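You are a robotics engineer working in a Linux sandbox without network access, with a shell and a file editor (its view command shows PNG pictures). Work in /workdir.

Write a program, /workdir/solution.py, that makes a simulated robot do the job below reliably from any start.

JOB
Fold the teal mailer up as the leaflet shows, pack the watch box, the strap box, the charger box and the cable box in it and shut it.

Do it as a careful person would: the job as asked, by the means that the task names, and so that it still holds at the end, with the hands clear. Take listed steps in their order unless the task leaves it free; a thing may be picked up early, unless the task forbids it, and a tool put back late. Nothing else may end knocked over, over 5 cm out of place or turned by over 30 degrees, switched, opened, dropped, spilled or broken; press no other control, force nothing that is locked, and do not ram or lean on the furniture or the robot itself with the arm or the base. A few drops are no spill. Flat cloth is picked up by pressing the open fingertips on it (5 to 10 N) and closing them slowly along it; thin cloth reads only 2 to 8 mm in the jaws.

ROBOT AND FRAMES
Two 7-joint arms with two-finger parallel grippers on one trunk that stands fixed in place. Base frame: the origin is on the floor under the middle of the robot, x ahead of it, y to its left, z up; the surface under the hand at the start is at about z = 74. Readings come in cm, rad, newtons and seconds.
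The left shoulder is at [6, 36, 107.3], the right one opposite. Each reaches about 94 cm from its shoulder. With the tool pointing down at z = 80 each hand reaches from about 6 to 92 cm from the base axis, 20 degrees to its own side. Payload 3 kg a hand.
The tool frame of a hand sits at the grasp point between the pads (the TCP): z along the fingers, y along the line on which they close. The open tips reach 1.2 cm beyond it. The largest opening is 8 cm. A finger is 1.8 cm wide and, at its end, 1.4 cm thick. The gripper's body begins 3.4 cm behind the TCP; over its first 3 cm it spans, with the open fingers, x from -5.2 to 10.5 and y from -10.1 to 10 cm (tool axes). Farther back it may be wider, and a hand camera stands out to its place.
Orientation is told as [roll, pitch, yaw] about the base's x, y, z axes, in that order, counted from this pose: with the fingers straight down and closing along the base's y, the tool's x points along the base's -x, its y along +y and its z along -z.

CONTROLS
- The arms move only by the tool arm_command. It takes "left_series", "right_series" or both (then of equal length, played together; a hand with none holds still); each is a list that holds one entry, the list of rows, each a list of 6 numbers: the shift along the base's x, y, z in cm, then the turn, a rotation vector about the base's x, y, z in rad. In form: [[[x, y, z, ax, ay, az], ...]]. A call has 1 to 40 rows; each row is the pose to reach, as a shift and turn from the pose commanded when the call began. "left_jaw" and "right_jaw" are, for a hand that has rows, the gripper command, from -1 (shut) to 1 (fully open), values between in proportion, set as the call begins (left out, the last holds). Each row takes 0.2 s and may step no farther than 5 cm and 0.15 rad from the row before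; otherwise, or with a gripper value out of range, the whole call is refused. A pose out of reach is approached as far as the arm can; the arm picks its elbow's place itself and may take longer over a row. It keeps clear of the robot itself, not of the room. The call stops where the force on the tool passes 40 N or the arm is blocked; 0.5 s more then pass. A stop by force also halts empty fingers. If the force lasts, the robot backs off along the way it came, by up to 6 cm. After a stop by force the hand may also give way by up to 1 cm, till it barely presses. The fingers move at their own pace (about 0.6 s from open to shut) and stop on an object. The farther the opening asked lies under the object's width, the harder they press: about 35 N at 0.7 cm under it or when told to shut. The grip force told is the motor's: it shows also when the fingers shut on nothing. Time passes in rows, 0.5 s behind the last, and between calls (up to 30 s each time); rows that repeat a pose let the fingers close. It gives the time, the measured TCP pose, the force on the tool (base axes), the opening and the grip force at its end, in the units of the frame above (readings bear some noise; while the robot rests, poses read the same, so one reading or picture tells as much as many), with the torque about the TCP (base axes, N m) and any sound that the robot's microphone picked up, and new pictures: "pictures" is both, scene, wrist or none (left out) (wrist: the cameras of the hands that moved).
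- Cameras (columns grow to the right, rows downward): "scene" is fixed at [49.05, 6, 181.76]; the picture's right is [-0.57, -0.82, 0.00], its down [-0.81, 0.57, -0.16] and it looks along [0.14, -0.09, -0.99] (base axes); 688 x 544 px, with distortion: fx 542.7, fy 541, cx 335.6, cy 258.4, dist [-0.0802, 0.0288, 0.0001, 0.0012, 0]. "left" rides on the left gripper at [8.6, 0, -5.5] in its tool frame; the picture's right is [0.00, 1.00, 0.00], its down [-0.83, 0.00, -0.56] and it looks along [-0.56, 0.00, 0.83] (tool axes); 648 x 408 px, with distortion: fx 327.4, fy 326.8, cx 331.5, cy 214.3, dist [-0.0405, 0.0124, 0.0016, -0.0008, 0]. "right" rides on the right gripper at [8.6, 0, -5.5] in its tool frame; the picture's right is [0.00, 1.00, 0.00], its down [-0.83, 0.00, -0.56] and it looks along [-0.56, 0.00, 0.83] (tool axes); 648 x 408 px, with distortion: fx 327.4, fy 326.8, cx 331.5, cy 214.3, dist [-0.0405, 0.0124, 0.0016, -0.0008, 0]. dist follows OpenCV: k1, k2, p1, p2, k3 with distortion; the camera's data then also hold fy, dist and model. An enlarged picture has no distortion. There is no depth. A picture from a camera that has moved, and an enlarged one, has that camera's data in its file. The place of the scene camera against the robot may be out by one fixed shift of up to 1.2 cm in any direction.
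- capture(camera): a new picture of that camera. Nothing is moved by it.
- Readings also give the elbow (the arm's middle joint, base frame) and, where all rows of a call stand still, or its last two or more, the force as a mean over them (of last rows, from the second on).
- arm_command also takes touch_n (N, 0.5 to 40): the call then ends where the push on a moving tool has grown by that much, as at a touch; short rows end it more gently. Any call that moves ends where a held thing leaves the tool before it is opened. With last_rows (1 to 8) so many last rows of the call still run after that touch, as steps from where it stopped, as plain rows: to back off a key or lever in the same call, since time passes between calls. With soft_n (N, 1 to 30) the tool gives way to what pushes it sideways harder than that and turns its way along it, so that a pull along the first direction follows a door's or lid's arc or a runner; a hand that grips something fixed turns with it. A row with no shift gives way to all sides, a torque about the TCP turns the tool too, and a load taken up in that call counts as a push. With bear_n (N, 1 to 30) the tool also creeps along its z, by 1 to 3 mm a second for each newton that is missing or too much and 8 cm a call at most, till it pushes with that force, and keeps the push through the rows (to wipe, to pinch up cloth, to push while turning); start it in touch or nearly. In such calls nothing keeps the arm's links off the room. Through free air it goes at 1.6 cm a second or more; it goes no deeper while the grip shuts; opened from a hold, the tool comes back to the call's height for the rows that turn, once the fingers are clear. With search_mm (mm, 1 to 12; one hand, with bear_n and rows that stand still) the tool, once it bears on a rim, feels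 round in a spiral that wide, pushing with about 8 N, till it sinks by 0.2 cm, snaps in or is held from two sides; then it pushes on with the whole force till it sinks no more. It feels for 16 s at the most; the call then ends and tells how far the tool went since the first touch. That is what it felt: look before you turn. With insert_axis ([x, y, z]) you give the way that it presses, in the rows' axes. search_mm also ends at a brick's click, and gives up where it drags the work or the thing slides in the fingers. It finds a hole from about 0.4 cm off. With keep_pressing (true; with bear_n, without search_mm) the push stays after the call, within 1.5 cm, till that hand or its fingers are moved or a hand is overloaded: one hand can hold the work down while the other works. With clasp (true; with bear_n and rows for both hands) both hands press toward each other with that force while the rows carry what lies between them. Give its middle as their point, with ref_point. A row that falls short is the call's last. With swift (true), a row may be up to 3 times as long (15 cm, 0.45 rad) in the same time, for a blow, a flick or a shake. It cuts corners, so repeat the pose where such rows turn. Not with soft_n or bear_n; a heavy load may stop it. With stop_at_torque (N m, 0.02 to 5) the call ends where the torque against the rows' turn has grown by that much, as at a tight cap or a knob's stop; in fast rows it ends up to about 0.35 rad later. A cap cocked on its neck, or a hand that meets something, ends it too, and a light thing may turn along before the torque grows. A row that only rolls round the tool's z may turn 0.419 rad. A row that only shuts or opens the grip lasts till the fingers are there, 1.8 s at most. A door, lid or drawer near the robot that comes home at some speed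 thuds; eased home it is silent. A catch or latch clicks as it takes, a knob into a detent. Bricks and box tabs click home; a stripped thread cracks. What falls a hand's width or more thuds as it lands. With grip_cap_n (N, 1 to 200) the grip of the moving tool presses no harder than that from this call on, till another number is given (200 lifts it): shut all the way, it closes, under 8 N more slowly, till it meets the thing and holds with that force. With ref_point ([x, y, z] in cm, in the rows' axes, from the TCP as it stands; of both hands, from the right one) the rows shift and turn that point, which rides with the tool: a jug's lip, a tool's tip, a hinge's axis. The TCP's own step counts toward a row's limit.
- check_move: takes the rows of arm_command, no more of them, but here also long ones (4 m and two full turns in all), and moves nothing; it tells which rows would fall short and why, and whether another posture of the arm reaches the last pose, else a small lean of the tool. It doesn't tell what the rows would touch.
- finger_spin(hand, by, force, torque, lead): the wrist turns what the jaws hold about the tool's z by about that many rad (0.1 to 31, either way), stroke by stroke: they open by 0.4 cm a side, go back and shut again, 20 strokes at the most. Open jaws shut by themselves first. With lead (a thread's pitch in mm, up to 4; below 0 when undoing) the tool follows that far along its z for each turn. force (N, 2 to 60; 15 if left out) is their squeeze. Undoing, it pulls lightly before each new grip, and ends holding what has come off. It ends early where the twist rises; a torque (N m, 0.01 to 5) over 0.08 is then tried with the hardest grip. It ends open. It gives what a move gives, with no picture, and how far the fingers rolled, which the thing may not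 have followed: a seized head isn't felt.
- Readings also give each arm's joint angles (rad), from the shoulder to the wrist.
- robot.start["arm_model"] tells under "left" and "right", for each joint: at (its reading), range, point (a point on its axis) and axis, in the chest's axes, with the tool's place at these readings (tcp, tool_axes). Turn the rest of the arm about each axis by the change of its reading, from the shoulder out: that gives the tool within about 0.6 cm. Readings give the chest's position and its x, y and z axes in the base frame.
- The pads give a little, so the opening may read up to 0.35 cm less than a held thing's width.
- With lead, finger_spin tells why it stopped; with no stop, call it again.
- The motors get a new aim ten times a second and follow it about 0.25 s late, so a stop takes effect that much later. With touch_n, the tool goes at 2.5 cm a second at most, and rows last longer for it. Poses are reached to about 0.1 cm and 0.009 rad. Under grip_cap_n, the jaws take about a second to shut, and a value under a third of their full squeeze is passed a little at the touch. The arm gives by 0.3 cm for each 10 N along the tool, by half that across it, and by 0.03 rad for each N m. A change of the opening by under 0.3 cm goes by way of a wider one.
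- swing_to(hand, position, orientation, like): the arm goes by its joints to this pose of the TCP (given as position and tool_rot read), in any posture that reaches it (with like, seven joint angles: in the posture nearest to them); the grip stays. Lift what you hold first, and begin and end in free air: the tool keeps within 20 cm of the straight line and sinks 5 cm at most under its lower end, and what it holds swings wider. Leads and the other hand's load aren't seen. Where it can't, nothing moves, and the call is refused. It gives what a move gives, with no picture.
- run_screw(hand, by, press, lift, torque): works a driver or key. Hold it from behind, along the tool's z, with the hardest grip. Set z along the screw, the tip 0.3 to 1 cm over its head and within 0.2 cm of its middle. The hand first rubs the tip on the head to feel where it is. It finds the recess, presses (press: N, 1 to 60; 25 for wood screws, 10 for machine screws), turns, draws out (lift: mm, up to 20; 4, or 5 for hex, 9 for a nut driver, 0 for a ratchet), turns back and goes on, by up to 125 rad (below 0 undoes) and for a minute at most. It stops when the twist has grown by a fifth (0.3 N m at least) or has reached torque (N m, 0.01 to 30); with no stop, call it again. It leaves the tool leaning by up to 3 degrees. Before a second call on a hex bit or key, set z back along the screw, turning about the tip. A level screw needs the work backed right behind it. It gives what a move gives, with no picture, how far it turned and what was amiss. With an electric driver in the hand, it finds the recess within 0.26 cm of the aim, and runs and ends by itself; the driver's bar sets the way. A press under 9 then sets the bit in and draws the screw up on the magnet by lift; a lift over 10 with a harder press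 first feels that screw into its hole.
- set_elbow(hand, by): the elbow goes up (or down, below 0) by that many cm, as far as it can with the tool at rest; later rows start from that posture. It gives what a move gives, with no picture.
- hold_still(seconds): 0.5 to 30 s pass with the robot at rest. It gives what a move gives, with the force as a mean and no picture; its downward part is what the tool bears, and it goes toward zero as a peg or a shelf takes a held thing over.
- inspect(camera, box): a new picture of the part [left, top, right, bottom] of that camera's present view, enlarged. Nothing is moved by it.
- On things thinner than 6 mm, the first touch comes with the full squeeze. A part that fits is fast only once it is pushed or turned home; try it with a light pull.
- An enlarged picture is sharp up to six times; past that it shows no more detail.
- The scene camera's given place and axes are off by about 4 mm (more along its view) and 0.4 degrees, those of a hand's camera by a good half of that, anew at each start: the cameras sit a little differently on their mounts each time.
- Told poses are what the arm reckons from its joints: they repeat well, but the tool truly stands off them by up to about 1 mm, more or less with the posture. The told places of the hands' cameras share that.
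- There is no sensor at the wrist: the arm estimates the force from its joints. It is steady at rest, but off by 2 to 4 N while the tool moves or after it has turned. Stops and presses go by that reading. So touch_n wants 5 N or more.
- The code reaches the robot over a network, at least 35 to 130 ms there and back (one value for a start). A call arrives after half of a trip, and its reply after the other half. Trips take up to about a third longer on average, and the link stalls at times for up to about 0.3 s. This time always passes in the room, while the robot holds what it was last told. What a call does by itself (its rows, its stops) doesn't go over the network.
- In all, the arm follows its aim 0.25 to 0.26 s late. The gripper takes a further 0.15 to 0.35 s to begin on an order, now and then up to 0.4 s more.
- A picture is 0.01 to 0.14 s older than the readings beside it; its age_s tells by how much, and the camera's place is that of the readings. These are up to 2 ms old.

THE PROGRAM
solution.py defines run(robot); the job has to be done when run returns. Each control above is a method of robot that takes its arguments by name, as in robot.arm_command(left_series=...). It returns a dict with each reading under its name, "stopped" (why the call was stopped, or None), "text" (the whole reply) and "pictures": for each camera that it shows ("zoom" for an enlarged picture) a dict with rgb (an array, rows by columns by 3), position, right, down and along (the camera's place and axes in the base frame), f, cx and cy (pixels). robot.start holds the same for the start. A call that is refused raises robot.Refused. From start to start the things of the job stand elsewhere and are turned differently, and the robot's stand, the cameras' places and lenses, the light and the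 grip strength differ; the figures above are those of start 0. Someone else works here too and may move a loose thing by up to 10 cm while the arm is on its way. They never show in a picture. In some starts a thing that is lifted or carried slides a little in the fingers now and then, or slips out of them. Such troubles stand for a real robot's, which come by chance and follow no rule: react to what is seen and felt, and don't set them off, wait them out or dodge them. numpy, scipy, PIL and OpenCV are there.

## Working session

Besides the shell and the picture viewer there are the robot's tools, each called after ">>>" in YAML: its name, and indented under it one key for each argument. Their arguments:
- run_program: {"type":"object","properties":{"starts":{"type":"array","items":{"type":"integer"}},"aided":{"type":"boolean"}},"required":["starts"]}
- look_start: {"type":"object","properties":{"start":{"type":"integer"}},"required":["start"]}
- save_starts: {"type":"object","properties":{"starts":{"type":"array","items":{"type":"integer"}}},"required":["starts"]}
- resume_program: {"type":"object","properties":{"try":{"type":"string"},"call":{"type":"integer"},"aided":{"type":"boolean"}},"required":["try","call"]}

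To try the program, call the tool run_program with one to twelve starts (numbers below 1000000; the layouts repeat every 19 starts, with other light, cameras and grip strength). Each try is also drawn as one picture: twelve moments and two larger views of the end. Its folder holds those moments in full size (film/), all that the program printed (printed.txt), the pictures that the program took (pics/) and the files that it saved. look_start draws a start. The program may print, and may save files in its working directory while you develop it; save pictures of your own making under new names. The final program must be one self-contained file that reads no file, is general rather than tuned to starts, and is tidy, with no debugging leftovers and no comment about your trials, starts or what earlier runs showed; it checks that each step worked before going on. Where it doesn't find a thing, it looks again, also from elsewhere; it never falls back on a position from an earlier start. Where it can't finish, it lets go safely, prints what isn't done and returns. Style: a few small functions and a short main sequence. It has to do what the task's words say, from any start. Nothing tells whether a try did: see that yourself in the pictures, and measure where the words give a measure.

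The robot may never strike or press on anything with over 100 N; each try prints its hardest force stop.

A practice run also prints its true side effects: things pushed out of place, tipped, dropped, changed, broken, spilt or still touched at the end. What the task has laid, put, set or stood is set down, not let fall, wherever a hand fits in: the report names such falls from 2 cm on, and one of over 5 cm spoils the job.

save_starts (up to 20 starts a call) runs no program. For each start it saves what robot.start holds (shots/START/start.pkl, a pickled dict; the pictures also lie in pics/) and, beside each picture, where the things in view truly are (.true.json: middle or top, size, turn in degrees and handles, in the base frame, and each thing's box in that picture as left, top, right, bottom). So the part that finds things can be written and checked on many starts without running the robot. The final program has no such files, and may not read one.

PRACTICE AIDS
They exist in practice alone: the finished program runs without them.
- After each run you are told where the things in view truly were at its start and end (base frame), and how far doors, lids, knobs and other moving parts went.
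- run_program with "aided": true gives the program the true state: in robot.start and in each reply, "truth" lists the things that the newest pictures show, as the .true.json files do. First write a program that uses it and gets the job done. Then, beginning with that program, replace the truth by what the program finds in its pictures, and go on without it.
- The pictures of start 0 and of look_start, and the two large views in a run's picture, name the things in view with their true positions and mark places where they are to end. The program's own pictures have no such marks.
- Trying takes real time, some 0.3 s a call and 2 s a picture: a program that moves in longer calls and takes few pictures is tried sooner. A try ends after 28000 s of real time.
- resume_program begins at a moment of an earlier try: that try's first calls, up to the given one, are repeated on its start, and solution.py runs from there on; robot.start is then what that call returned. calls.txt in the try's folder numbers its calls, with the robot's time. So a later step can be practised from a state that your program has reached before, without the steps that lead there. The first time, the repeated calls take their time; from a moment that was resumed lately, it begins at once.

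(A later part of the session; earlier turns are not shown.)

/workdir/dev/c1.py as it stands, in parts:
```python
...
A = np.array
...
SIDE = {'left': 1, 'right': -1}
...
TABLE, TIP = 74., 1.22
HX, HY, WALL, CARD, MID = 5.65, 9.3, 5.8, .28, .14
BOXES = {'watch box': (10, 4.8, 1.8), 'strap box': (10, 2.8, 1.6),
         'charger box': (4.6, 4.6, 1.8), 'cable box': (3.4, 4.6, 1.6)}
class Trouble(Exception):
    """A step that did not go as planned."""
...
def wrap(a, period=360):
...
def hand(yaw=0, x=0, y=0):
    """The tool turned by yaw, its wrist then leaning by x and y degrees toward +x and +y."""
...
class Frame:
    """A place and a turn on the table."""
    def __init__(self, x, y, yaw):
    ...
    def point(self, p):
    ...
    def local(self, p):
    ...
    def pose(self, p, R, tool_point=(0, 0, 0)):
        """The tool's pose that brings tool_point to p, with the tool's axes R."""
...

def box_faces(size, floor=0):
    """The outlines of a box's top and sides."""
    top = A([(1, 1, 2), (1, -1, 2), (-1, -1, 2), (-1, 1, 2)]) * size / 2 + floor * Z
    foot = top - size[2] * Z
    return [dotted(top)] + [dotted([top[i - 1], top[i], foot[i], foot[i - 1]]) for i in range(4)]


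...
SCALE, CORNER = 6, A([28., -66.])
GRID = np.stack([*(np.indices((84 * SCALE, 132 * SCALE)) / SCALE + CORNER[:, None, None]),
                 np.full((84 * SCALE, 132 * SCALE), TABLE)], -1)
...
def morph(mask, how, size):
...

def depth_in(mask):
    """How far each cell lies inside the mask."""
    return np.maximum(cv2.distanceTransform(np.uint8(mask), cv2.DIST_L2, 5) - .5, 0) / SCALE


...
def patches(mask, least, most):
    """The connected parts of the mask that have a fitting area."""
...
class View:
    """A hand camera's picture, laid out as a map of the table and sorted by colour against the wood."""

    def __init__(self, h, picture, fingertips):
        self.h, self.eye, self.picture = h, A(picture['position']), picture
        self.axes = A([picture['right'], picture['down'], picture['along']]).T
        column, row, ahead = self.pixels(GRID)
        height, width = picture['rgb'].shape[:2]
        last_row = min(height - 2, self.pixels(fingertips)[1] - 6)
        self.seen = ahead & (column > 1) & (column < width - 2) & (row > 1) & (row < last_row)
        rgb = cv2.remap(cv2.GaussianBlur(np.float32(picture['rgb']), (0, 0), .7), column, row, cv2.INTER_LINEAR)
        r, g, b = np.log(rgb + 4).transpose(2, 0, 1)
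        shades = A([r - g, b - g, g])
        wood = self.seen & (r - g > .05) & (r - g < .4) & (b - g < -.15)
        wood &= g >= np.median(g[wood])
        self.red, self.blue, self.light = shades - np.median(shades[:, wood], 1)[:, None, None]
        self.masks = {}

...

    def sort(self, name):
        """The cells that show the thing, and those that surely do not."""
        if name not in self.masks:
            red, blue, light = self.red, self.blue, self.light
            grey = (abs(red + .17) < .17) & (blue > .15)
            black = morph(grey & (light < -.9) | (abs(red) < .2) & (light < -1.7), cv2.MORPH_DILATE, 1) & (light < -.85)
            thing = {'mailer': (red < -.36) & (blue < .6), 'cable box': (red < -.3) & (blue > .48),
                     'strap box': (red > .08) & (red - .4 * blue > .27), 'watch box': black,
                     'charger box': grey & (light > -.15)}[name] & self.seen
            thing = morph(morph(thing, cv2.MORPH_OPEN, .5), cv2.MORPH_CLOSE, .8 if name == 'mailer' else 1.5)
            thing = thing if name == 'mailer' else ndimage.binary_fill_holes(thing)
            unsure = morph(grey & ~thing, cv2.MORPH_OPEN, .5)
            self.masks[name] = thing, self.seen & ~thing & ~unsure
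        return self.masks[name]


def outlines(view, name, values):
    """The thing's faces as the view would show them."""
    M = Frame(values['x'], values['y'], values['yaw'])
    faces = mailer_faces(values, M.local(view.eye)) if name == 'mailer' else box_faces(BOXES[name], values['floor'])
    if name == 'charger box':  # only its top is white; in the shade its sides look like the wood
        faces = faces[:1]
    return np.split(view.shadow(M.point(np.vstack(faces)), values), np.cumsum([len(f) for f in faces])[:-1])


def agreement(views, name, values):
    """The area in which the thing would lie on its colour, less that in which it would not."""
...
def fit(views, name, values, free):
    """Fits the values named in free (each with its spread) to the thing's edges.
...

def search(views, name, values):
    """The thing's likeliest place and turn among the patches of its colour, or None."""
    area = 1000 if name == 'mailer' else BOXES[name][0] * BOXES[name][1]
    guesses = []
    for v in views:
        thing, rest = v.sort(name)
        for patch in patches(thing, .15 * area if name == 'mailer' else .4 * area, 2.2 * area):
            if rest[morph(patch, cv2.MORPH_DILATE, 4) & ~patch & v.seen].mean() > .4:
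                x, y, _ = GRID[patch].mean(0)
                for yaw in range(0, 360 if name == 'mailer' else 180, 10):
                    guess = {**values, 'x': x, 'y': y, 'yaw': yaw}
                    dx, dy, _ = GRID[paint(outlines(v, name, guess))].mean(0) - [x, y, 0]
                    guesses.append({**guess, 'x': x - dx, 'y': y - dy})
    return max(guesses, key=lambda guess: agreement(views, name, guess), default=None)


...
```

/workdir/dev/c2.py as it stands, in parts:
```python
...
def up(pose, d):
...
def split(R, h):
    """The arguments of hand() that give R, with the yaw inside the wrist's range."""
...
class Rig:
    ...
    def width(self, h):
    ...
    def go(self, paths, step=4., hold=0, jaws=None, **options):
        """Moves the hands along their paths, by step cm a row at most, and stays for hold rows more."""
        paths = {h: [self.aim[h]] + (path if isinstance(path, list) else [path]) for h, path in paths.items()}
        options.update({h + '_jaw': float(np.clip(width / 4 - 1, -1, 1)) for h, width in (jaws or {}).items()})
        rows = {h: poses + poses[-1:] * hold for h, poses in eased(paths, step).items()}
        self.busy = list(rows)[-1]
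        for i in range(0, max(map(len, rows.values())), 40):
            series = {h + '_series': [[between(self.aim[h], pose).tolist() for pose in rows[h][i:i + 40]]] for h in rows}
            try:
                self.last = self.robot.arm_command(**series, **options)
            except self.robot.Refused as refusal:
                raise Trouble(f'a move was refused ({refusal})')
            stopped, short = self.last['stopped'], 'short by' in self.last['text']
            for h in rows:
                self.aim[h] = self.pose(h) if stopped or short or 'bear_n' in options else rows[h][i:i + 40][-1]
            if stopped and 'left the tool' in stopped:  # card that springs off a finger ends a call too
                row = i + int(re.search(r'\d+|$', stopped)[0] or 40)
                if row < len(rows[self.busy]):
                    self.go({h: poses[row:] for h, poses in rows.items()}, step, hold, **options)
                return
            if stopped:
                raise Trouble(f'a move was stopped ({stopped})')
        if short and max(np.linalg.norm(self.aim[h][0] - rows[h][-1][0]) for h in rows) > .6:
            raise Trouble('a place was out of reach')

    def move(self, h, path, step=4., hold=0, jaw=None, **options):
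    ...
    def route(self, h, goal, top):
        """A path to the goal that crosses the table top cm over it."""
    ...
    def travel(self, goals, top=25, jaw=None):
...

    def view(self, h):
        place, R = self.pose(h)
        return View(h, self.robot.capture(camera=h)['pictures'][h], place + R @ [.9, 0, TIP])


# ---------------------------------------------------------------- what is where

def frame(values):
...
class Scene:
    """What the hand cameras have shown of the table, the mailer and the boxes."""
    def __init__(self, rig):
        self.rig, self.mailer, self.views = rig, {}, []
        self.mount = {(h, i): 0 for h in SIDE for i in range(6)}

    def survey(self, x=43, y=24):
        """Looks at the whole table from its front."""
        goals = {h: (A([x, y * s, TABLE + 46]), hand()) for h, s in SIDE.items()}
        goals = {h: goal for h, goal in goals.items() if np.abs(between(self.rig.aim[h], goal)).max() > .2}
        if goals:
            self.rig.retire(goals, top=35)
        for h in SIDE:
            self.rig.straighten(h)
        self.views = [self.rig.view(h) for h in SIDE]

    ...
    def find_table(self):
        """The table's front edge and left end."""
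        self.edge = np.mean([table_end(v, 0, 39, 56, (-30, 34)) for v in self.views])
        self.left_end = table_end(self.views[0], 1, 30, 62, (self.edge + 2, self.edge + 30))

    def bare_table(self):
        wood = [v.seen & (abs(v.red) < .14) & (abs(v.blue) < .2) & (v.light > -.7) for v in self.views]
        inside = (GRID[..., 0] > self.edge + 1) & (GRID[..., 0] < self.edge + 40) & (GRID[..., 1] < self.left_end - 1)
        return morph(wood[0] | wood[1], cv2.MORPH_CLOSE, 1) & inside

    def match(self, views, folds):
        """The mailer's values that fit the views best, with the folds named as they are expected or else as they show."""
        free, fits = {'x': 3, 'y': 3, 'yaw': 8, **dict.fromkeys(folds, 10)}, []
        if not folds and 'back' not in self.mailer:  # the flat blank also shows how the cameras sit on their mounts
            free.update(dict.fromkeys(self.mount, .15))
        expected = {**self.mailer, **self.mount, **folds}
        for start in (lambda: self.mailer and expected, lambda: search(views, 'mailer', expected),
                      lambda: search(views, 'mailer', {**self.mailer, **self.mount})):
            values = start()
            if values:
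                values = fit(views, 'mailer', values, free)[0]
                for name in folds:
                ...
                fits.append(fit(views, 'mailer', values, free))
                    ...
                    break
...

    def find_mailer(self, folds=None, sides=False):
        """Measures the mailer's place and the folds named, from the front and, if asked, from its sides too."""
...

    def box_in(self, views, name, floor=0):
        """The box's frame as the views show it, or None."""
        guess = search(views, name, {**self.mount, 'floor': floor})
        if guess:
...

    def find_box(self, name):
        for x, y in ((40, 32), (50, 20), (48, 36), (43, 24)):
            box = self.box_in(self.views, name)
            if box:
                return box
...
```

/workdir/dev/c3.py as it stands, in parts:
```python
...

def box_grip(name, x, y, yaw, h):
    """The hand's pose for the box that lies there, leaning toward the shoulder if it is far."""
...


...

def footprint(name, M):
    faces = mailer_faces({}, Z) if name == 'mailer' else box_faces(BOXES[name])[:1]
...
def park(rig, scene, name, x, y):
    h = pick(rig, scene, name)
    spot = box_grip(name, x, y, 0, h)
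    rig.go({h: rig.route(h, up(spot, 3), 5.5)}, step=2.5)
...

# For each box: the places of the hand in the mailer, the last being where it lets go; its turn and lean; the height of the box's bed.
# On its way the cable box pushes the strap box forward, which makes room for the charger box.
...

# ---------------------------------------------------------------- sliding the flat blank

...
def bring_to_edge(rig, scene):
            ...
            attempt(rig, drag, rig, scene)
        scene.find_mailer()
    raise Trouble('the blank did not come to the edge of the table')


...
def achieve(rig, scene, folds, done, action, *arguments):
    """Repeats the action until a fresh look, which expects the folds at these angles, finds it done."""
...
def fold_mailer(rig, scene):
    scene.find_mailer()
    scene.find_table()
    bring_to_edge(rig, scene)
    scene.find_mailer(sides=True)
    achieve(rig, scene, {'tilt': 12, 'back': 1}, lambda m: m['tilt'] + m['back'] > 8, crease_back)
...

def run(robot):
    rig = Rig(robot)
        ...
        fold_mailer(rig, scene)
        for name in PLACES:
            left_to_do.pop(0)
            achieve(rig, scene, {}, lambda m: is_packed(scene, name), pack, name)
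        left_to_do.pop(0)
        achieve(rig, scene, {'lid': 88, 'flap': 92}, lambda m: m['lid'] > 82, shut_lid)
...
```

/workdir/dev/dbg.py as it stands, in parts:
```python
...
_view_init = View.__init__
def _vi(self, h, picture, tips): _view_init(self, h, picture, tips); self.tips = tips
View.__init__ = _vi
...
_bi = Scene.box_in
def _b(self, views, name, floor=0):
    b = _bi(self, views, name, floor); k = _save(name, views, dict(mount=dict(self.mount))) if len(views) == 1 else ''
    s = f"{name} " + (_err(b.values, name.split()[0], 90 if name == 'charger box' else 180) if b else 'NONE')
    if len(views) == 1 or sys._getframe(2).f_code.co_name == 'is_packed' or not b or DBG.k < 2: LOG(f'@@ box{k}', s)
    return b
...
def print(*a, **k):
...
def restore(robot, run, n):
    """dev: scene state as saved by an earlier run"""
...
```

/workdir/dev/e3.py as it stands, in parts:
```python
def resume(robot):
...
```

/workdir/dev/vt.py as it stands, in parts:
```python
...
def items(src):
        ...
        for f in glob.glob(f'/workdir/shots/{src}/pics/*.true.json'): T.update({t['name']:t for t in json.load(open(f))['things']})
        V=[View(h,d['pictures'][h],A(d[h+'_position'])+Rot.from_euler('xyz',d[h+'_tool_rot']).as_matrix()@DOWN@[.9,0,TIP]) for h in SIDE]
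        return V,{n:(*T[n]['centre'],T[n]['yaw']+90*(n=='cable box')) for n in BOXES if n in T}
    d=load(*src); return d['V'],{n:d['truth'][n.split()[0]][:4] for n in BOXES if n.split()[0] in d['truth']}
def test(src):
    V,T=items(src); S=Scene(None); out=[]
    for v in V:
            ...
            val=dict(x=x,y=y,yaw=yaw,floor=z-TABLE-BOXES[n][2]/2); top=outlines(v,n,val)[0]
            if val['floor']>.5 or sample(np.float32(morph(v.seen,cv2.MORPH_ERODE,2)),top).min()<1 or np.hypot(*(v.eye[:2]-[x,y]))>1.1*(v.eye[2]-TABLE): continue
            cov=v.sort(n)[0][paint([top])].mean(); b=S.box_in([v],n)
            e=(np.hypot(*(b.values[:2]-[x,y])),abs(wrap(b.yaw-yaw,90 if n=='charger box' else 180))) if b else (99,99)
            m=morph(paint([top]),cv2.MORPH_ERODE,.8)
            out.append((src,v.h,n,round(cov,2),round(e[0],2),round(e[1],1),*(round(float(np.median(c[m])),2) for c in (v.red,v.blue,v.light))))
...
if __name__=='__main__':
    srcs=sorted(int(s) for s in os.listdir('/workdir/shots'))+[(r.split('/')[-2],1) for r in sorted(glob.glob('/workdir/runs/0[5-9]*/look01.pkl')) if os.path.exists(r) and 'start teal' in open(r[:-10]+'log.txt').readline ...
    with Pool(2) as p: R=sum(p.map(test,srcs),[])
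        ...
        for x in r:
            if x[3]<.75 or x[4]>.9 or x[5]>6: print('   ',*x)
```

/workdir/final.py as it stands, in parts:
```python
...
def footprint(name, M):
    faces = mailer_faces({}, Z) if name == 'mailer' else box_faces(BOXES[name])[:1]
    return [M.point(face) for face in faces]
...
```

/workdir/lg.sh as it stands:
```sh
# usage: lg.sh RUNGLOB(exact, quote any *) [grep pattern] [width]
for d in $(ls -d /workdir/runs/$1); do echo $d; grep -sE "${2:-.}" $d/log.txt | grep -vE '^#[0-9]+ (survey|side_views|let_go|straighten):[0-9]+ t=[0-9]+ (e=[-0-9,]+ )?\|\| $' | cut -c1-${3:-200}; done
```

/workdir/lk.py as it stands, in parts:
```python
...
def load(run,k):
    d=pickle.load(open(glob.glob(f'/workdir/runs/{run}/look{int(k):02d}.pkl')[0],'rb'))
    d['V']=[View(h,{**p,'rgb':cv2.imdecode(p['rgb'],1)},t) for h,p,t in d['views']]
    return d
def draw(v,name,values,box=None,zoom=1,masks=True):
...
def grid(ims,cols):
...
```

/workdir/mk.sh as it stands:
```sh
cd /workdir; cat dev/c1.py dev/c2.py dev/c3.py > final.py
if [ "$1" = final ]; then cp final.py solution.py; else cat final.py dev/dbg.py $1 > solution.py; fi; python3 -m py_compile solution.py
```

```bash
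cd /workdir; python3 - <<'E'
p='dev/c1.py'; s=open(p).read()
s=s.replace('''            thing = {'mailer':''','''            wood = (abs(red) < .14) & (blue < .12) & (blue > -.3) & self.seen
            shade = np.minimum(blur(wood * light, 3 * SCALE) / (blur(wood, 3 * SCALE) + .02), 0)
            thing = {'mailer':''')
s=s.replace("grey & (light > -.15)}","grey & (light - shade > -.07)}")
s=s.replace("cv2.remap(cv2.GaussianBlur(np.float32(picture['rgb']), (0, 0), .7), column","cv2.remap(blur(picture['rgb'], .7), column")
s=s.replace('''def depth_in(mask):''','''def blur(field, size):
    return cv2.GaussianBlur(np.float32(field), (0, 0), size)


def depth_in(mask):''')
s=s.replace('''def search(views, name, values):
    """The thing's likeliest place and turn among the patches of its colour, or None."""''','''def search(views, name, values, within=True):
    """The thing's likeliest place and turn among the patches of its colour, or None."""''')
s=s.replace("for patch in patches(thing, .15","for patch in patches(thing & within, .15")
open(p,'w').write(s)
p='dev/c2.py'; s=open(p).read()
s=s.replace("guess = search(views, name, {**self.mount, 'floor': floor})","guess = search(views, name, {**self.mount, 'floor': 0}, self.table(-1))")
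s=s.replace("def box_in(self, views, name, floor=0):","def box_in(self, views, name):")
s=s.replace('''    def bare_table(self):''','''    def table(self, margin):
        return (GRID[..., 0] > self.edge + margin) & (GRID[..., 1] < self.left_end - margin)

    def bare_table(self):''')
s=s.replace('''        inside = (GRID[..., 0] > self.edge + 1) & (GRID[..., 0] < self.edge + 40) & (GRID[..., 1] < self.left_end - 1)
        return morph(wood[0] | wood[1], cv2.MORPH_CLOSE, 1) & inside''','''        return morph(wood[0] | wood[1], cv2.MORPH_CLOSE, 1) & self.table(1) & (GRID[..., 0] < self.edge + 40)''')
s=s.replace("{**self.mount, 'floor': 0}","self.mount")
open(p,'w').write(s)
p='dev/c1.py'; s=open(p).read()
s=s.replace("box_faces(BOXES[name], values['floor'])","box_faces(BOXES[name])").replace("def box_faces(size, floor=0):","def box_faces(size):").replace(" * size / 2 + floor * Z"," * size / 2")
open(p,'w').write(s)
p='dev/dbg.py'; s=open(p).read()
s=s.replace("def _b(self, views, name, floor=0):\n    b = _bi(self, views, name, floor)","def _b(self, views, name):\n    b = _bi(self, views, name)")
open(p,'w').write(s)
p='dev/vt.py'; s=open(p).read()
s=s.replace("S=Scene(None); out=[]","S=Scene(None); S.edge,S.left_end=43,52; out=[]")
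s=s.replace("    d=load(*src); return d['V'],{n:d['truth'][n.split()[0]][:4] for n in BOXES if n.split()[0] in d['truth']}","    d=load(*src); return d['V'],{n:d['truth'][n.split()[0]][:4] for n in BOXES if n.split()[0] in d['truth'] and d['tag'] in ('mailer',n)}")
s=s.replace("+[('057_start17',27)]","+[(f.split('/')[-2],int(f[-6:-4])) for f in sorted(glob.glob('/workdir/runs/0[5-9]*/look*.pkl')) if f.split('/')[-2]>'057' and (lambda d: d['truth'] and (d['tag']!='mailer' or not d['folds'] and 'flap' in d['mailer']))(pickle.load(open(f,'rb')))]")
s=s.replace("            cov=v.sort","            if n!='watch box' and 'watch box' in T and T['watch box'][2]>76: continue\n            cov=v.sort")
open(p,'w').write(s)
E
sh mk.sh; python3 dev/vt.py | cut -c1-220 | head -60; python3 - <<'E'
from lk import *
np.set_printoptions(precision=2,suppress=True,linewidth=200)
E=[]
for f in sorted(glob.glob('runs/05[79]*/look01.pkl')):
    d=load(f.split('/')[1],1); S=Scene(None); v,m=S.match(d['V'],{}); c=d['truth']['teal']
    w=fit(d['V'],'mailer',{**v,**S.mount},dict(x=3,y=3,yaw=8))[0]
    E.append([q for u in (v,w) for q in (u['x']-c[0],u['y']-c[1],wrap(u['yaw']-c[3]))])
print(np.mean(E,0),np.abs(E).max(0))
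E
```

```text
watch box 140 pct 0/5/50/95/100
[[0.74, 0.82, 0.93, 0.99, 0.99], [0.07, 0.11, 0.32, 0.69, 0.96], [0.0, 0.0, 0.4, 1.4, 4.2], [-0.19, -0.18, -0.16, -0.14, -0.11], [0.24, 0.29, 0.33, 0.35, 0.37], [-1.9, -1.64, -1.51, -1.27, -1.17]]
    ('059_start2', 1) left watch box 0.74 0.96 0.7 -0.11 0.24 -1.48
    ('059_start2', 20) left watch box 0.75 0.91 1.0 -0.11 0.24 -1.48
    ('059_start2', 22) left watch box 0.75 0.91 1.1 -0.11 0.24 -1.49
strap box 159 pct 0/5/50/95/100
[[0.73, 0.8, 0.95, 1.0, 1.0], [0.01, 0.1, 0.3, 0.63, 99.0], [0.0, 0.0, 0.7, 3.31, 99.0], [0.23, 0.38, 0.46, 0.56, 0.59], [-0.76, -0.63, -0.5, -0.38, -0.25], [-0.73, -0.57, -0.23, -0.14, -0.07]]
    ('057_start17', 27) left strap box 0.75 99 99 0.23 -0.41 -0.14
    ('057_start17', 29) right strap box 0.73 0.66 0.5 0.31 -0.25 -0.07
    ('059_start9', 31) right strap box 0.73 0.38 1.2 0.38 -0.46 -0.17
charger box 130 pct 0/5/50/95/100
[[0.77, 0.84, 0.94, 0.98, 1.0], [0.05, 0.07, 0.24, 0.86, 99.0], [0.0, 0.05, 0.7, 3.16, 99.0], [-0.23, -0.2, -0.17, -0.14, -0.13], [0.23, 0.24, 0.3, 0.33, 0.4], [-0.24, -0.13, 0.37, 0.47, 0.5]]
    ('057_start10', 19) right charger box 0.93 99 99 -0.16 0.28 0.38
    ('057_start10', 21) right charger box 0.93 99 99 -0.16 0.28 0.36
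    ('057_start10', 22) right charger box 0.91 99 99 -0.16 0.29 0.23
    ('057_start17', 31) right charger box 0.88 99 99 -0.17 0.28 0.36
    ('057_start17', 32) right charger box 0.88 99 99 -0.17 0.29 0.36
    ('057_start17', 33) right charger box 0.86 99 99 -0.16 0.28 0.35
cable box 147 pct 0/5/50/95/100
[[0.62, 0.7, 0.92, 1.0, 1.0], [0.02, 0.1, 0.34, 0.9, 1.21], [0.0, 0.1, 0.9, 3.97, 6.2], [-0.83, -0.78, -0.71, -0.57, -0.5], [0.69, 0.75, 0.84, 0.91, 0.93], [-1.11, -0.72, -0.33, -0.23, -0.16]]
    17 right cable box 0.74 0.41 1.5 -0.61 0.74 -0.24
    ('056_start17', 1) right cable box 0.66 0.48 1.7 -0.55 0.71 -0.2
    ('057_start17', 1) right cable box 0.66 0.58 0.5 -0.55 0.71 -0.2
    ('059_start0', 1) right cable box 0.84 0.13 6.2 -0.63 0.81 -0.38
    ('059_start5', 1) right cable box 0.7 0.61 3.2 -0.57 0.77 -0.3
    ('057_start10', 21) left cable box 0.97 0.94 0.7 -0.71 0.84 -0.28
    ('057_start10', 23) left cable box 0.97 0.92 0.6 -0.71 0.85 -0.29
    ('057_start13', 18) left cable box 0.95 1.15 0.1 -0.68 0.83 -0.28
    ('057_start13', 20) left cable box 0.94 1.21 0.0 -0.68 0.84 -0.28
    ('057_start17', 27) right cable box 0.63 0.55 0.4 -0.5 0.69 -0.16
    ('057_start17', 29) right cable box 0.62 0.44 0.9 -0.5 0.71 -0.2
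    ('057_start17', 31) right cable box 0.64 0.54 0.6 -0.53 0.72 -0.21
    ('057_start17', 32) right cable box 0.67 0.6 0.9 -0.57 0.74 -0.23
    ('057_start17', 33) right cable box 0.65 0.51 0.4 -0.51 0.7 -0.22
    ('059_start4', 28) left cable box 0.97 1.07 1.0 -0.71 0.85 -0.28
    ('059_start4', 30) left cable box 0.96 1.12 0.2 -0.7 0.85 -0.29
    ('059_start5', 23) right cable box 0.7 0.54 4.5 -0.58 0.78 -0.3
    ('059_start5', 25) left cable box 0.98 1.05 0.2 -0.74 0.87 -0.29
    ('059_start5', 27) left cable box 0.95 1.02 0.2 -0.73 0.86 -0.3
[ 0.22 -0.01  0.07 -0.04 -0.1   0.06] [0.54 0.25 0.59 0.3  0.29 0.53]
```

```bash
cd /workdir; python3 - <<'E'
from lk import *
ims=[]
for run,k in (('057_start10',19),('057_start10',22),('057_start17',31),('059_start9',24)):
    d=load(run,k); v=d['V'][-1]; c=d['truth']['charger']
    ims.append(draw(v,'charger box',None,(c[0]-15,c[0]+15,c[1]-20,c[1]+15),2))
grid(ims,4)
E
```

```text
(no output)
```

View /workdir/view/a.png

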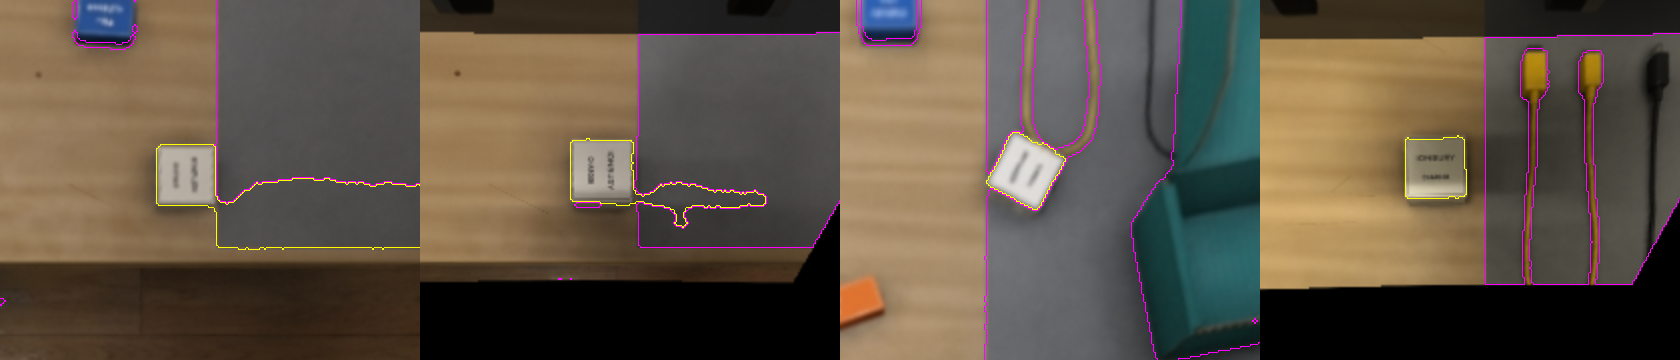

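```bash
cd /workdir; python3 - <<'E'
p='dev/c1.py'; s=open(p).read()
old=s[s.index("    def sort(self, name):"):s.index("def outlines(view")]
new='''    def sort(self, name):
        """The cells that show the thing, and those that surely do not."""
        if name not in self.masks:
            red, blue, light = self.red, self.blue, self.light
            grey = (abs(red + .17) < .17) & (blue > .15)
            if name == 'mailer':
                thing = morph(morph((red < -.36) & (blue < .6) & self.seen, cv2.MORPH_OPEN, .5), cv2.MORPH_CLOSE, .8)
                unsure = morph(grey & ~thing, cv2.MORPH_OPEN, .5)
            else:
                wood = (abs(red) < .14) & (blue < .12) & (blue > -.3) & self.seen & self.table
                shade = np.minimum(blur(wood * light, 3 * SCALE) / (blur(wood, 3 * SCALE) + .02), 0)
                black = morph(grey & (light < -.9) | (abs(red) < .2) & (light < -1.7), cv2.MORPH_DILATE, 1) & (light < -.85)
                thing = {'watch box': black, 'strap box': (red > .08) & (red - .4 * blue > .27),
                         'charger box': grey & (light - shade > -.07), 'cable box': (red < -.3) & (blue > .48)}[name]
                thing = morph(morph(thing & self.seen & self.table, cv2.MORPH_OPEN, .5), cv2.MORPH_CLOSE, 1.5)
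                thing, unsure = ndimage.binary_fill_holes(thing), ~self.table
            self.masks[name] = thing, self.seen & ~thing & ~unsure
        return self.masks[name]


'''
s=s.replace(old,new)
s=s.replace("def search(views, name, values, within=True):","def search(views, name, values):").replace("thing & within","thing")
s=s.replace('''    def __init__(self, h, picture, fingertips):
        self.h, self.eye, self.picture = h, A(picture['position']), picture''','''    def __init__(self, h, picture, fingertips, table):
        self.h, self.eye, self.picture, self.table = h, A(picture['position']), picture, table''')
open(p,'w').write(s)
p='dev/c2.py'; s=open(p).read()
old=s[s.index("    def view(self, h):"):s.index("\n# ---------------------------------------------------------------- what is where")]
s=s.replace(old,'').replace("self.aim[h] = self.pose(h)\n\n\n\n","self.aim[h] = self.pose(h)\n\n\n")
s=s.replace('''        self.mount = {(h, i): 0 for h in SIDE for i in range(6)}
''','''        self.mount = {(h, i): 0 for h in SIDE for i in range(6)}
        self.edge, self.left_end = CORNER[0], -CORNER[1]

    def view(self, h):
        place, R = self.rig.pose(h)
        return View(h, self.rig.robot.capture(camera=h)['pictures'][h], place + R @ [.9, 0, TIP], self.table(0))
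''')
s=s.replace("self.rig.view(h)","self.view(h)").replace(", self.mount, self.table(-1))",", self.mount)")
s=s.replace('''        """The table's front edge and left end."""
''','''        """The table's front edge and left end."""
        self.survey()
''')
s=s.replace("if not folds and 'back' not in self.mailer:  # the flat blank also shows how the cameras sit on their mounts","if not folds and len(views) > 2:  # seen from all sides, the flat blank shows how the cameras sit on their mounts")
open(p,'w').write(s)
p='dev/c3.py'; s=open(p).read()
s=s.replace("rig.view(h)","scene.view(h)").replace("    scene.find_mailer()\n    scene.find_table()\n","    scene.find_table()\n    scene.find_mailer()\n")
open(p,'w').write(s)
p='dev/dbg.py'; s=open(p).read()
s=s.replace("def _vi(self, h, picture, tips): _view_init(self, h, picture, tips)","def _vi(self, h, picture, tips, table): _view_init(self, h, picture, tips, table)")
open(p,'w').write(s)
p='lk.py'; s=open(p).read()
s=s.replace("    d['V']=[View(h,{**p,'rgb':cv2.imdecode(p['rgb'],1)},t) for","    import re; e,l=map(float,(re.findall(r'edge=([\\d.]+) left=([\\d.]+)',open(glob.glob(f'/workdir/runs/{run}/log.txt')[0]).read()) or [(44,52)])[0]); d['table']=(GRID[...,0]>e)&(GRID[...,1]<l)\n    d['V']=[View(h,{**p,'rgb':cv2.imdecode(p['rgb'],1)},t,d['table']) for")
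open(p,'w').write(s)
p='dev/vt.py'; s=open(p).read()
s=s.replace("@[.9,0,TIP]) for","@[.9,0,TIP],(GRID[...,0]>(49.5 if src%19==3 else 44.5))&(GRID[...,1]<[47,37,48,42,47,46,44,43,47,47,47,42,48,42,48,52,43,52,47][src%19])) for")
s=s.replace("            if val['floor']>.5 or","            b=S.box_in([v],n)\n            if b and np.hypot(*(b.values[:2]-[x,y]))>4: print('FALSE',src,v.h,n,b.values.round(1),round(agreement([v],n,dict(zip(('x','y','yaw'),b.values)))/BOXES[n][0]/BOXES[n][1],2))\n            if val['floor']>.5 or").replace("; b=S.box_in([v],n)\n            e=","\n            e=").replace("x[3]<.75 or x[4]>.9 or x[5]>6","x[3]<.6 or x[4]>1.3 or x[5]>7")
open(p,'w').write(s)
E
sh mk.sh; python3 dev/vt.py | cut -c1-220 | head -70
```

```text
watch box 140 pct 0/5/50/95/100
[[0.74, 0.82, 0.93, 0.99, 0.99], [0.07, 0.11, 0.32, 0.69, 0.96], [0.0, 0.0, 0.4, 1.4, 4.2], [-0.19, -0.18, -0.16, -0.14, -0.11], [0.24, 0.29, 0.33, 0.35, 0.37], [-1.9, -1.64, -1.51, -1.27, -1.17]]
strap box 159 pct 0/5/50/95/100
[[0.73, 0.8, 0.95, 1.0, 1.0], [0.01, 0.1, 0.3, 0.66, 99.0], [0.0, 0.0, 0.6, 3.4, 99.0], [0.23, 0.38, 0.46, 0.56, 0.59], [-0.76, -0.63, -0.5, -0.38, -0.25], [-0.73, -0.57, -0.23, -0.14, -0.07]]
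    ('057_start17', 27) left strap box 0.75 99 99 0.23 -0.41 -0.14
charger box 130 pct 0/5/50/95/100
[[0.77, 0.84, 0.94, 0.98, 1.0], [0.05, 0.07, 0.24, 0.69, 0.88], [0.0, 0.1, 0.7, 2.0, 3.3], [-0.23, -0.2, -0.17, -0.14, -0.13], [0.23, 0.24, 0.3, 0.33, 0.4], [-0.24, -0.13, 0.37, 0.47, 0.5]]
cable box 147 pct 0/5/50/95/100
[[0.62, 0.7, 0.92, 1.0, 1.0], [0.03, 0.12, 0.36, 0.93, 1.21], [0.0, 0.1, 1.1, 5.6, 9.5], [-0.83, -0.78, -0.71, -0.57, -0.5], [0.69, 0.75, 0.84, 0.91, 0.93], [-1.11, -0.72, -0.33, -0.23, -0.16]]
    ('054_start9', 1) right cable box 0.77 0.47 9.3 -0.58 0.76 -0.23
    ('056_start17', 1) right cable box 0.66 0.9 7.8 -0.55 0.71 -0.2
    ('057_start17', 1) right cable box 0.66 0.87 9.5 -0.55 0.71 -0.2
    ('059_start9', 1) right cable box 0.77 0.42 7.5 -0.58 0.77 -0.23
    ('059_start9', 21) right cable box 0.78 0.44 8.3 -0.59 0.78 -0.23
```

```bash
cd /workdir; python3 - <<'E'
p='dev/c1.py'; s=open(p).read()
s=s.replace("ndimage.binary_fill_holes(thing), ~self.table","ndimage.binary_fill_holes(thing), black | ~self.table")
s=s.replace(".15 * area if name == 'mailer' else .4 * area",".15 * area if name == 'mailer' else .25 * area")
s=s.replace("box_faces(BOXES[name])\n","box_faces(BOXES[name], values['floor'])\n").replace("def box_faces(size):","def box_faces(size, floor=0):").replace(" * size / 2\n"," * size / 2 + floor * Z\n")
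open(p,'w').write(s)
p='dev/c2.py'; s=open(p).read()
s=s.replace("def box_in(self, views, name):","def box_in(self, views, name, floor=0):").replace("guess = search(views, name, self.mount)","guess = search(views, name, {**self.mount, 'floor': floor})")
s=s.replace("def find_box(self, name):","def find_box(self, name, floor=0):").replace("box = self.box_in(self.views, name)\n","box = self.box_in(self.views, name, floor)\n")
open(p,'w').write(s)
p='dev/dbg.py'; s=open(p).read()
s=s.replace("def _b(self, views, name):\n    b = _bi(self, views, name)","def _b(self, views, name, floor=0):\n    b = _bi(self, views, name, floor)").replace("== 'is_packed'","== 'in_mailer'")
open(p,'w').write(s)
p='dev/vt.py'; s=open(p).read()
s=s.replace("dict(zip(('x','y','yaw'),b.values))","dict(zip(('x','y','yaw'),b.values),floor=0)")
open(p,'w').write(s)
p='dev/c3.py'; s=open(p).read()
old=s[s.index("def box_grip"):s.index("def footprint")]
s=s.replace(old,'''def box_grip(scene, name, box, h):
    """The hand's pose for the box. Close to the folded mailer it leans, so that its palm clears the wall."""
    yaw = wrap(box.yaw, 90) if name == 'charger box' else wrap(box.yaw + 45 * SIDE[h], 180) - 45 * SIDE[h]
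    jaws, out = hand(yaw)[:, 1], box.origin - frame(scene.mailer).origin
    lean = 8 * jaws * (jaws @ out) / np.linalg.norm(out) * ('back' in scene.mailer and np.linalg.norm(out) < 21)
    return box.point([0, 0, BOXES[name][2] - .85 + TIP]), hand(yaw, *lean[:2])


def holds(rig, h, name):
    return abs(rig.width(h) - BOXES[name][1] + .15) < .5


def pick(rig, scene, name):
    """Lifts the box from the table, after a close look at it, and tells with which hand."""
    box = scene.find_box(name)
    h = 'left' if box.origin[1] > 0 else 'right'
    for height in (11, 16, 11):
        rig.travel({h: up(box_grip(scene, name, box, h), height)}, top=height + 3, jaw=BOXES[name][1] + 2.2)
        seen = scene.box_in([scene.view(h)], name)
        if seen and np.linalg.norm(seen.origin - box.origin) < 2:
            grip = box_grip(scene, name, seen, h)
            rig.travel({h: up(grip, 2.5)}, top=11)
            rig.move(h, grip, step=1.2)
            rig.move(h, grip, hold=5, jaw=0)
            if holds(rig, h, name):
                rig.move(h, up(grip, 3), step=1.5)
            if holds(rig, h, name):
                return h
            break
        box = seen or box
    raise Trouble(f'the {name} was not gripped')


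def set_down(rig, h, name, pose):
    """Lowers the box to the pose and leaves it there."""
    rig.move(h, pose, step=1.2)
    if not holds(rig, h, name):
        raise Trouble(f'the {name} slipped')
    rig.move(h, pose, hold=4, jaw=BOXES[name][1] + .5)
    rig.move(h, up(pose, 7), step=2)


''')
s=s.replace("spot = box_grip(name, x, y, 0, h)","spot = box_grip(scene, name, Frame(x, y, 0), h)")
old=s[s.index("# For each box: the places"):s.index("# ---------------------------------------------------------------- sliding")]
s=s.replace(old,'''# For each box: the way of the hand in the mailer, which ends where it lets go; the hand's turn; its lean away from the lid.
PLACES = {'watch box': ([(.8, 0, 4.3)], 90, 11),
          'strap box': ([(.9, 0, 4.7)], 90, 10),
          'charger box': ([(-2.6, 2.9, 3.15), (-2.1, 2.9, 3.15)], 0, 0),
          'cable box': ([(-2.1, -2.9, 3.15)], 0, 0)}


def pack(rig, scene, name):
    """Carries the box low over the table and lowers it into the mailer. If it meets the rim, it goes back where it lay."""
    M, (stops, yaw, lean) = frame(scene.mailer), PLACES[name]
    h = pick(rig, scene, name)
    s, (x, y, _), R, lifted = SIDE[h], stops[0], hand(-yaw * SIDE[h], -lean), rig.aim[h]
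    way = rig.route(h, M.pose([-2.5, 22 * s, 6.5], R), 5.5 if abs(M.local(lifted[0])[1]) > 15 else 10)
    way += [M.pose(p, R) for p in ((-2.5, 17 * s, 10), (-2.5, y, 10), (x, y, 9.5))]
    rig.move(h, way, step=2.5)
    if not holds(rig, h, name):
        raise Trouble(f'the {name} slipped')
    with suppress(Trouble):
        rig.move(h, [M.pose(p, R) for p in stops], step=1.2, touch_n=10)
    if rig.height(h) > 6:
        rig.move(h, way[::-1] + [lifted], step=2.5)
        set_down(rig, h, name, up(lifted, -2.9))
        raise Trouble(f'the {name} did not go in')
    set_down(rig, h, name, rig.aim[h])


def make_room(rig, scene):
    """Pushes the watch box, with the strap box on it, to the back wall."""
    path = [frame(scene.mailer).pose([x, 0, z], hand()) for x, z in ((-3.6, 9), (-3.6, 3), (-.35, 3), (-1.5, 3), (-1.5, 9))]
    rig.travel({'right': path[0]}, top=14, jaw=0)
    rig.move('right', path[1:], step=1, touch_n=10)


def in_mailer(scene, name):
    """The box's x in the mailer if it lies inside, else None."""
    x, y, _ = frame(scene.mailer).local(scene.find_box(name, CARD + 1.8 * (name == 'strap box')).origin)
    return x if abs(x) < 5.5 and abs(y) < 8 else None


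''')
old=s[s.index("        for name in PLACES:\n            left_to_do"):s.index("        left_to_do.pop(0)\n        achieve(rig, scene, {'lid': 88")]
s=s.replace(old,'''        for name in PLACES:
            left_to_do.pop(0)
            pack_box(rig, scene, name)
''')
s=s.replace('''def run(robot):''','''def pack_box(rig, scene, name):
    achieve(rig, scene, {}, lambda m: in_mailer(scene, name) is not None, pack, name)
    if name == 'strap box':
        with suppress(Trouble):  # without the room, the other boxes go on top
            achieve(rig, scene, {}, lambda m: (in_mailer(scene, name) or 0) > 2, make_room)


def run(robot):''')
open(p,'w').write(s)
E
cat > dev/mkres.py <<'E'
"""usage: mkres.py RUN N 'python lines'  -> builds solution.py resuming from stateN of RUN"""
import pickle,sys,os
sys.path.insert(0,'/workdir')
run,n=sys.argv[1],int(sys.argv[2]); st=pickle.load(open(f'/workdir/runs/{run}/state{n:03d}.pkl','rb'))
f=lambda d:{k:round(float(v),3) for k,v in d.items()}
body=''.join('    '+l+'\n' for l in sys.argv[3].split('\n'))
open('/workdir/dev/res.py','w').write(f"\ndef resume(robot):\n    rig, scene = restore(robot, ({f(st[0])}, {f(st[1])}, {float(st[2])}, {float(st[3])}), {n})\n{body}")
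os.system('sh /workdir/mk.sh dev/res.py')
E
sh mk.sh; python3 dev/vt.py | cut -c1-220 | grep -v '^\[\[' | head; sh lg.sh 059_start0 'lid=-' 100; sh lg.sh 059_start9 'lid=-5' 100
```

```text
watch box 140 pct 0/5/50/95/100
strap box 159 pct 0/5/50/95/100
    ('057_start17', 27) left strap box 0.71 99 99 0.23 -0.45 -0.13
charger box 130 pct 0/5/50/95/100
cable box 147 pct 0/5/50/95/100
    ('054_start9', 1) right cable box 0.77 0.52 8.3 -0.58 0.76 -0.23
    ('056_start17', 1) right cable box 0.66 0.9 8.3 -0.55 0.71 -0.2
    ('057_start17', 1) right cable box 0.66 0.89 9.2 -0.55 0.71 -0.2
/workdir/runs/059_start0
#219 fold_wing:896 t=543 R p=[6.05,-7.3,10.84] F=[-2,1,-1] w=6.5 || RlidW=135 lid=-2 
#258 open_lid:915 t=644 L p=[16.99,4.12,6.05] F=[5,4,1] w=0.26 || tuck=102 lid=-96 b=84 
#260 open_lid:917 t=653 L p=[15.61,4.06,13.95] F=[2,3,0] w=0.26 || tuck=60 lid=-54 
@@ look16 #271 (57.7,0.1,1.6) err=(0.00,-0.04,-0.4) lid=-52 flap=65 miss=0.03 1.0s
/workdir/runs/059_start9
#287 open_lid:917 t=730 L p=[15.53,4.16,13.98] F=[-2,0,2] w=0.28 || tuck=60 lid=-54 
@@ look19 #299 (57.6,-0.2,-1.5) err=(-0.15,-0.08,-0.5) lid=-50 flap=66 miss=0.05 1.0s
```

```bash
cd /workdir; ls; ls dev; cat mk.sh; wc -l dev/c1.py dev/c2.py dev/c3.py; ls runs | tail -20
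```

```text
__pycache__
dev
final.py
lg.sh
lk.py
mk.sh
mont.py
pics
runs
shots
solution.py
start0
tools.py
view
c1.py
c2.py
c3.py
carry.py
dbg.py
e1.py
e2.py
e3.py
earopt.py
geo.py
handpic.py
kin.py
lay.py
lib0.py
lib1.py
m.py
mkres.py
st.py
st_046.py
st_051.py
vt.py
cd /workdir; cat dev/c1.py dev/c2.py dev/c3.py > final.py
if [ "$1" = final ]; then cp final.py solution.py; else cat final.py dev/dbg.py $1 > solution.py; fi; python3 -m py_compile solution.py
  297 dev/c1.py
  218 dev/c2.py
  525 dev/c3.py
 1040 total
053_start13
054_start0
054_start13
054_start9
055_start0
056_start10
056_start13
056_start17
057_start10
057_start13
057_start17
057_start3
059_start0
059_start1
059_start11
059_start2
059_start4
059_start5
059_start7
059_start9
```

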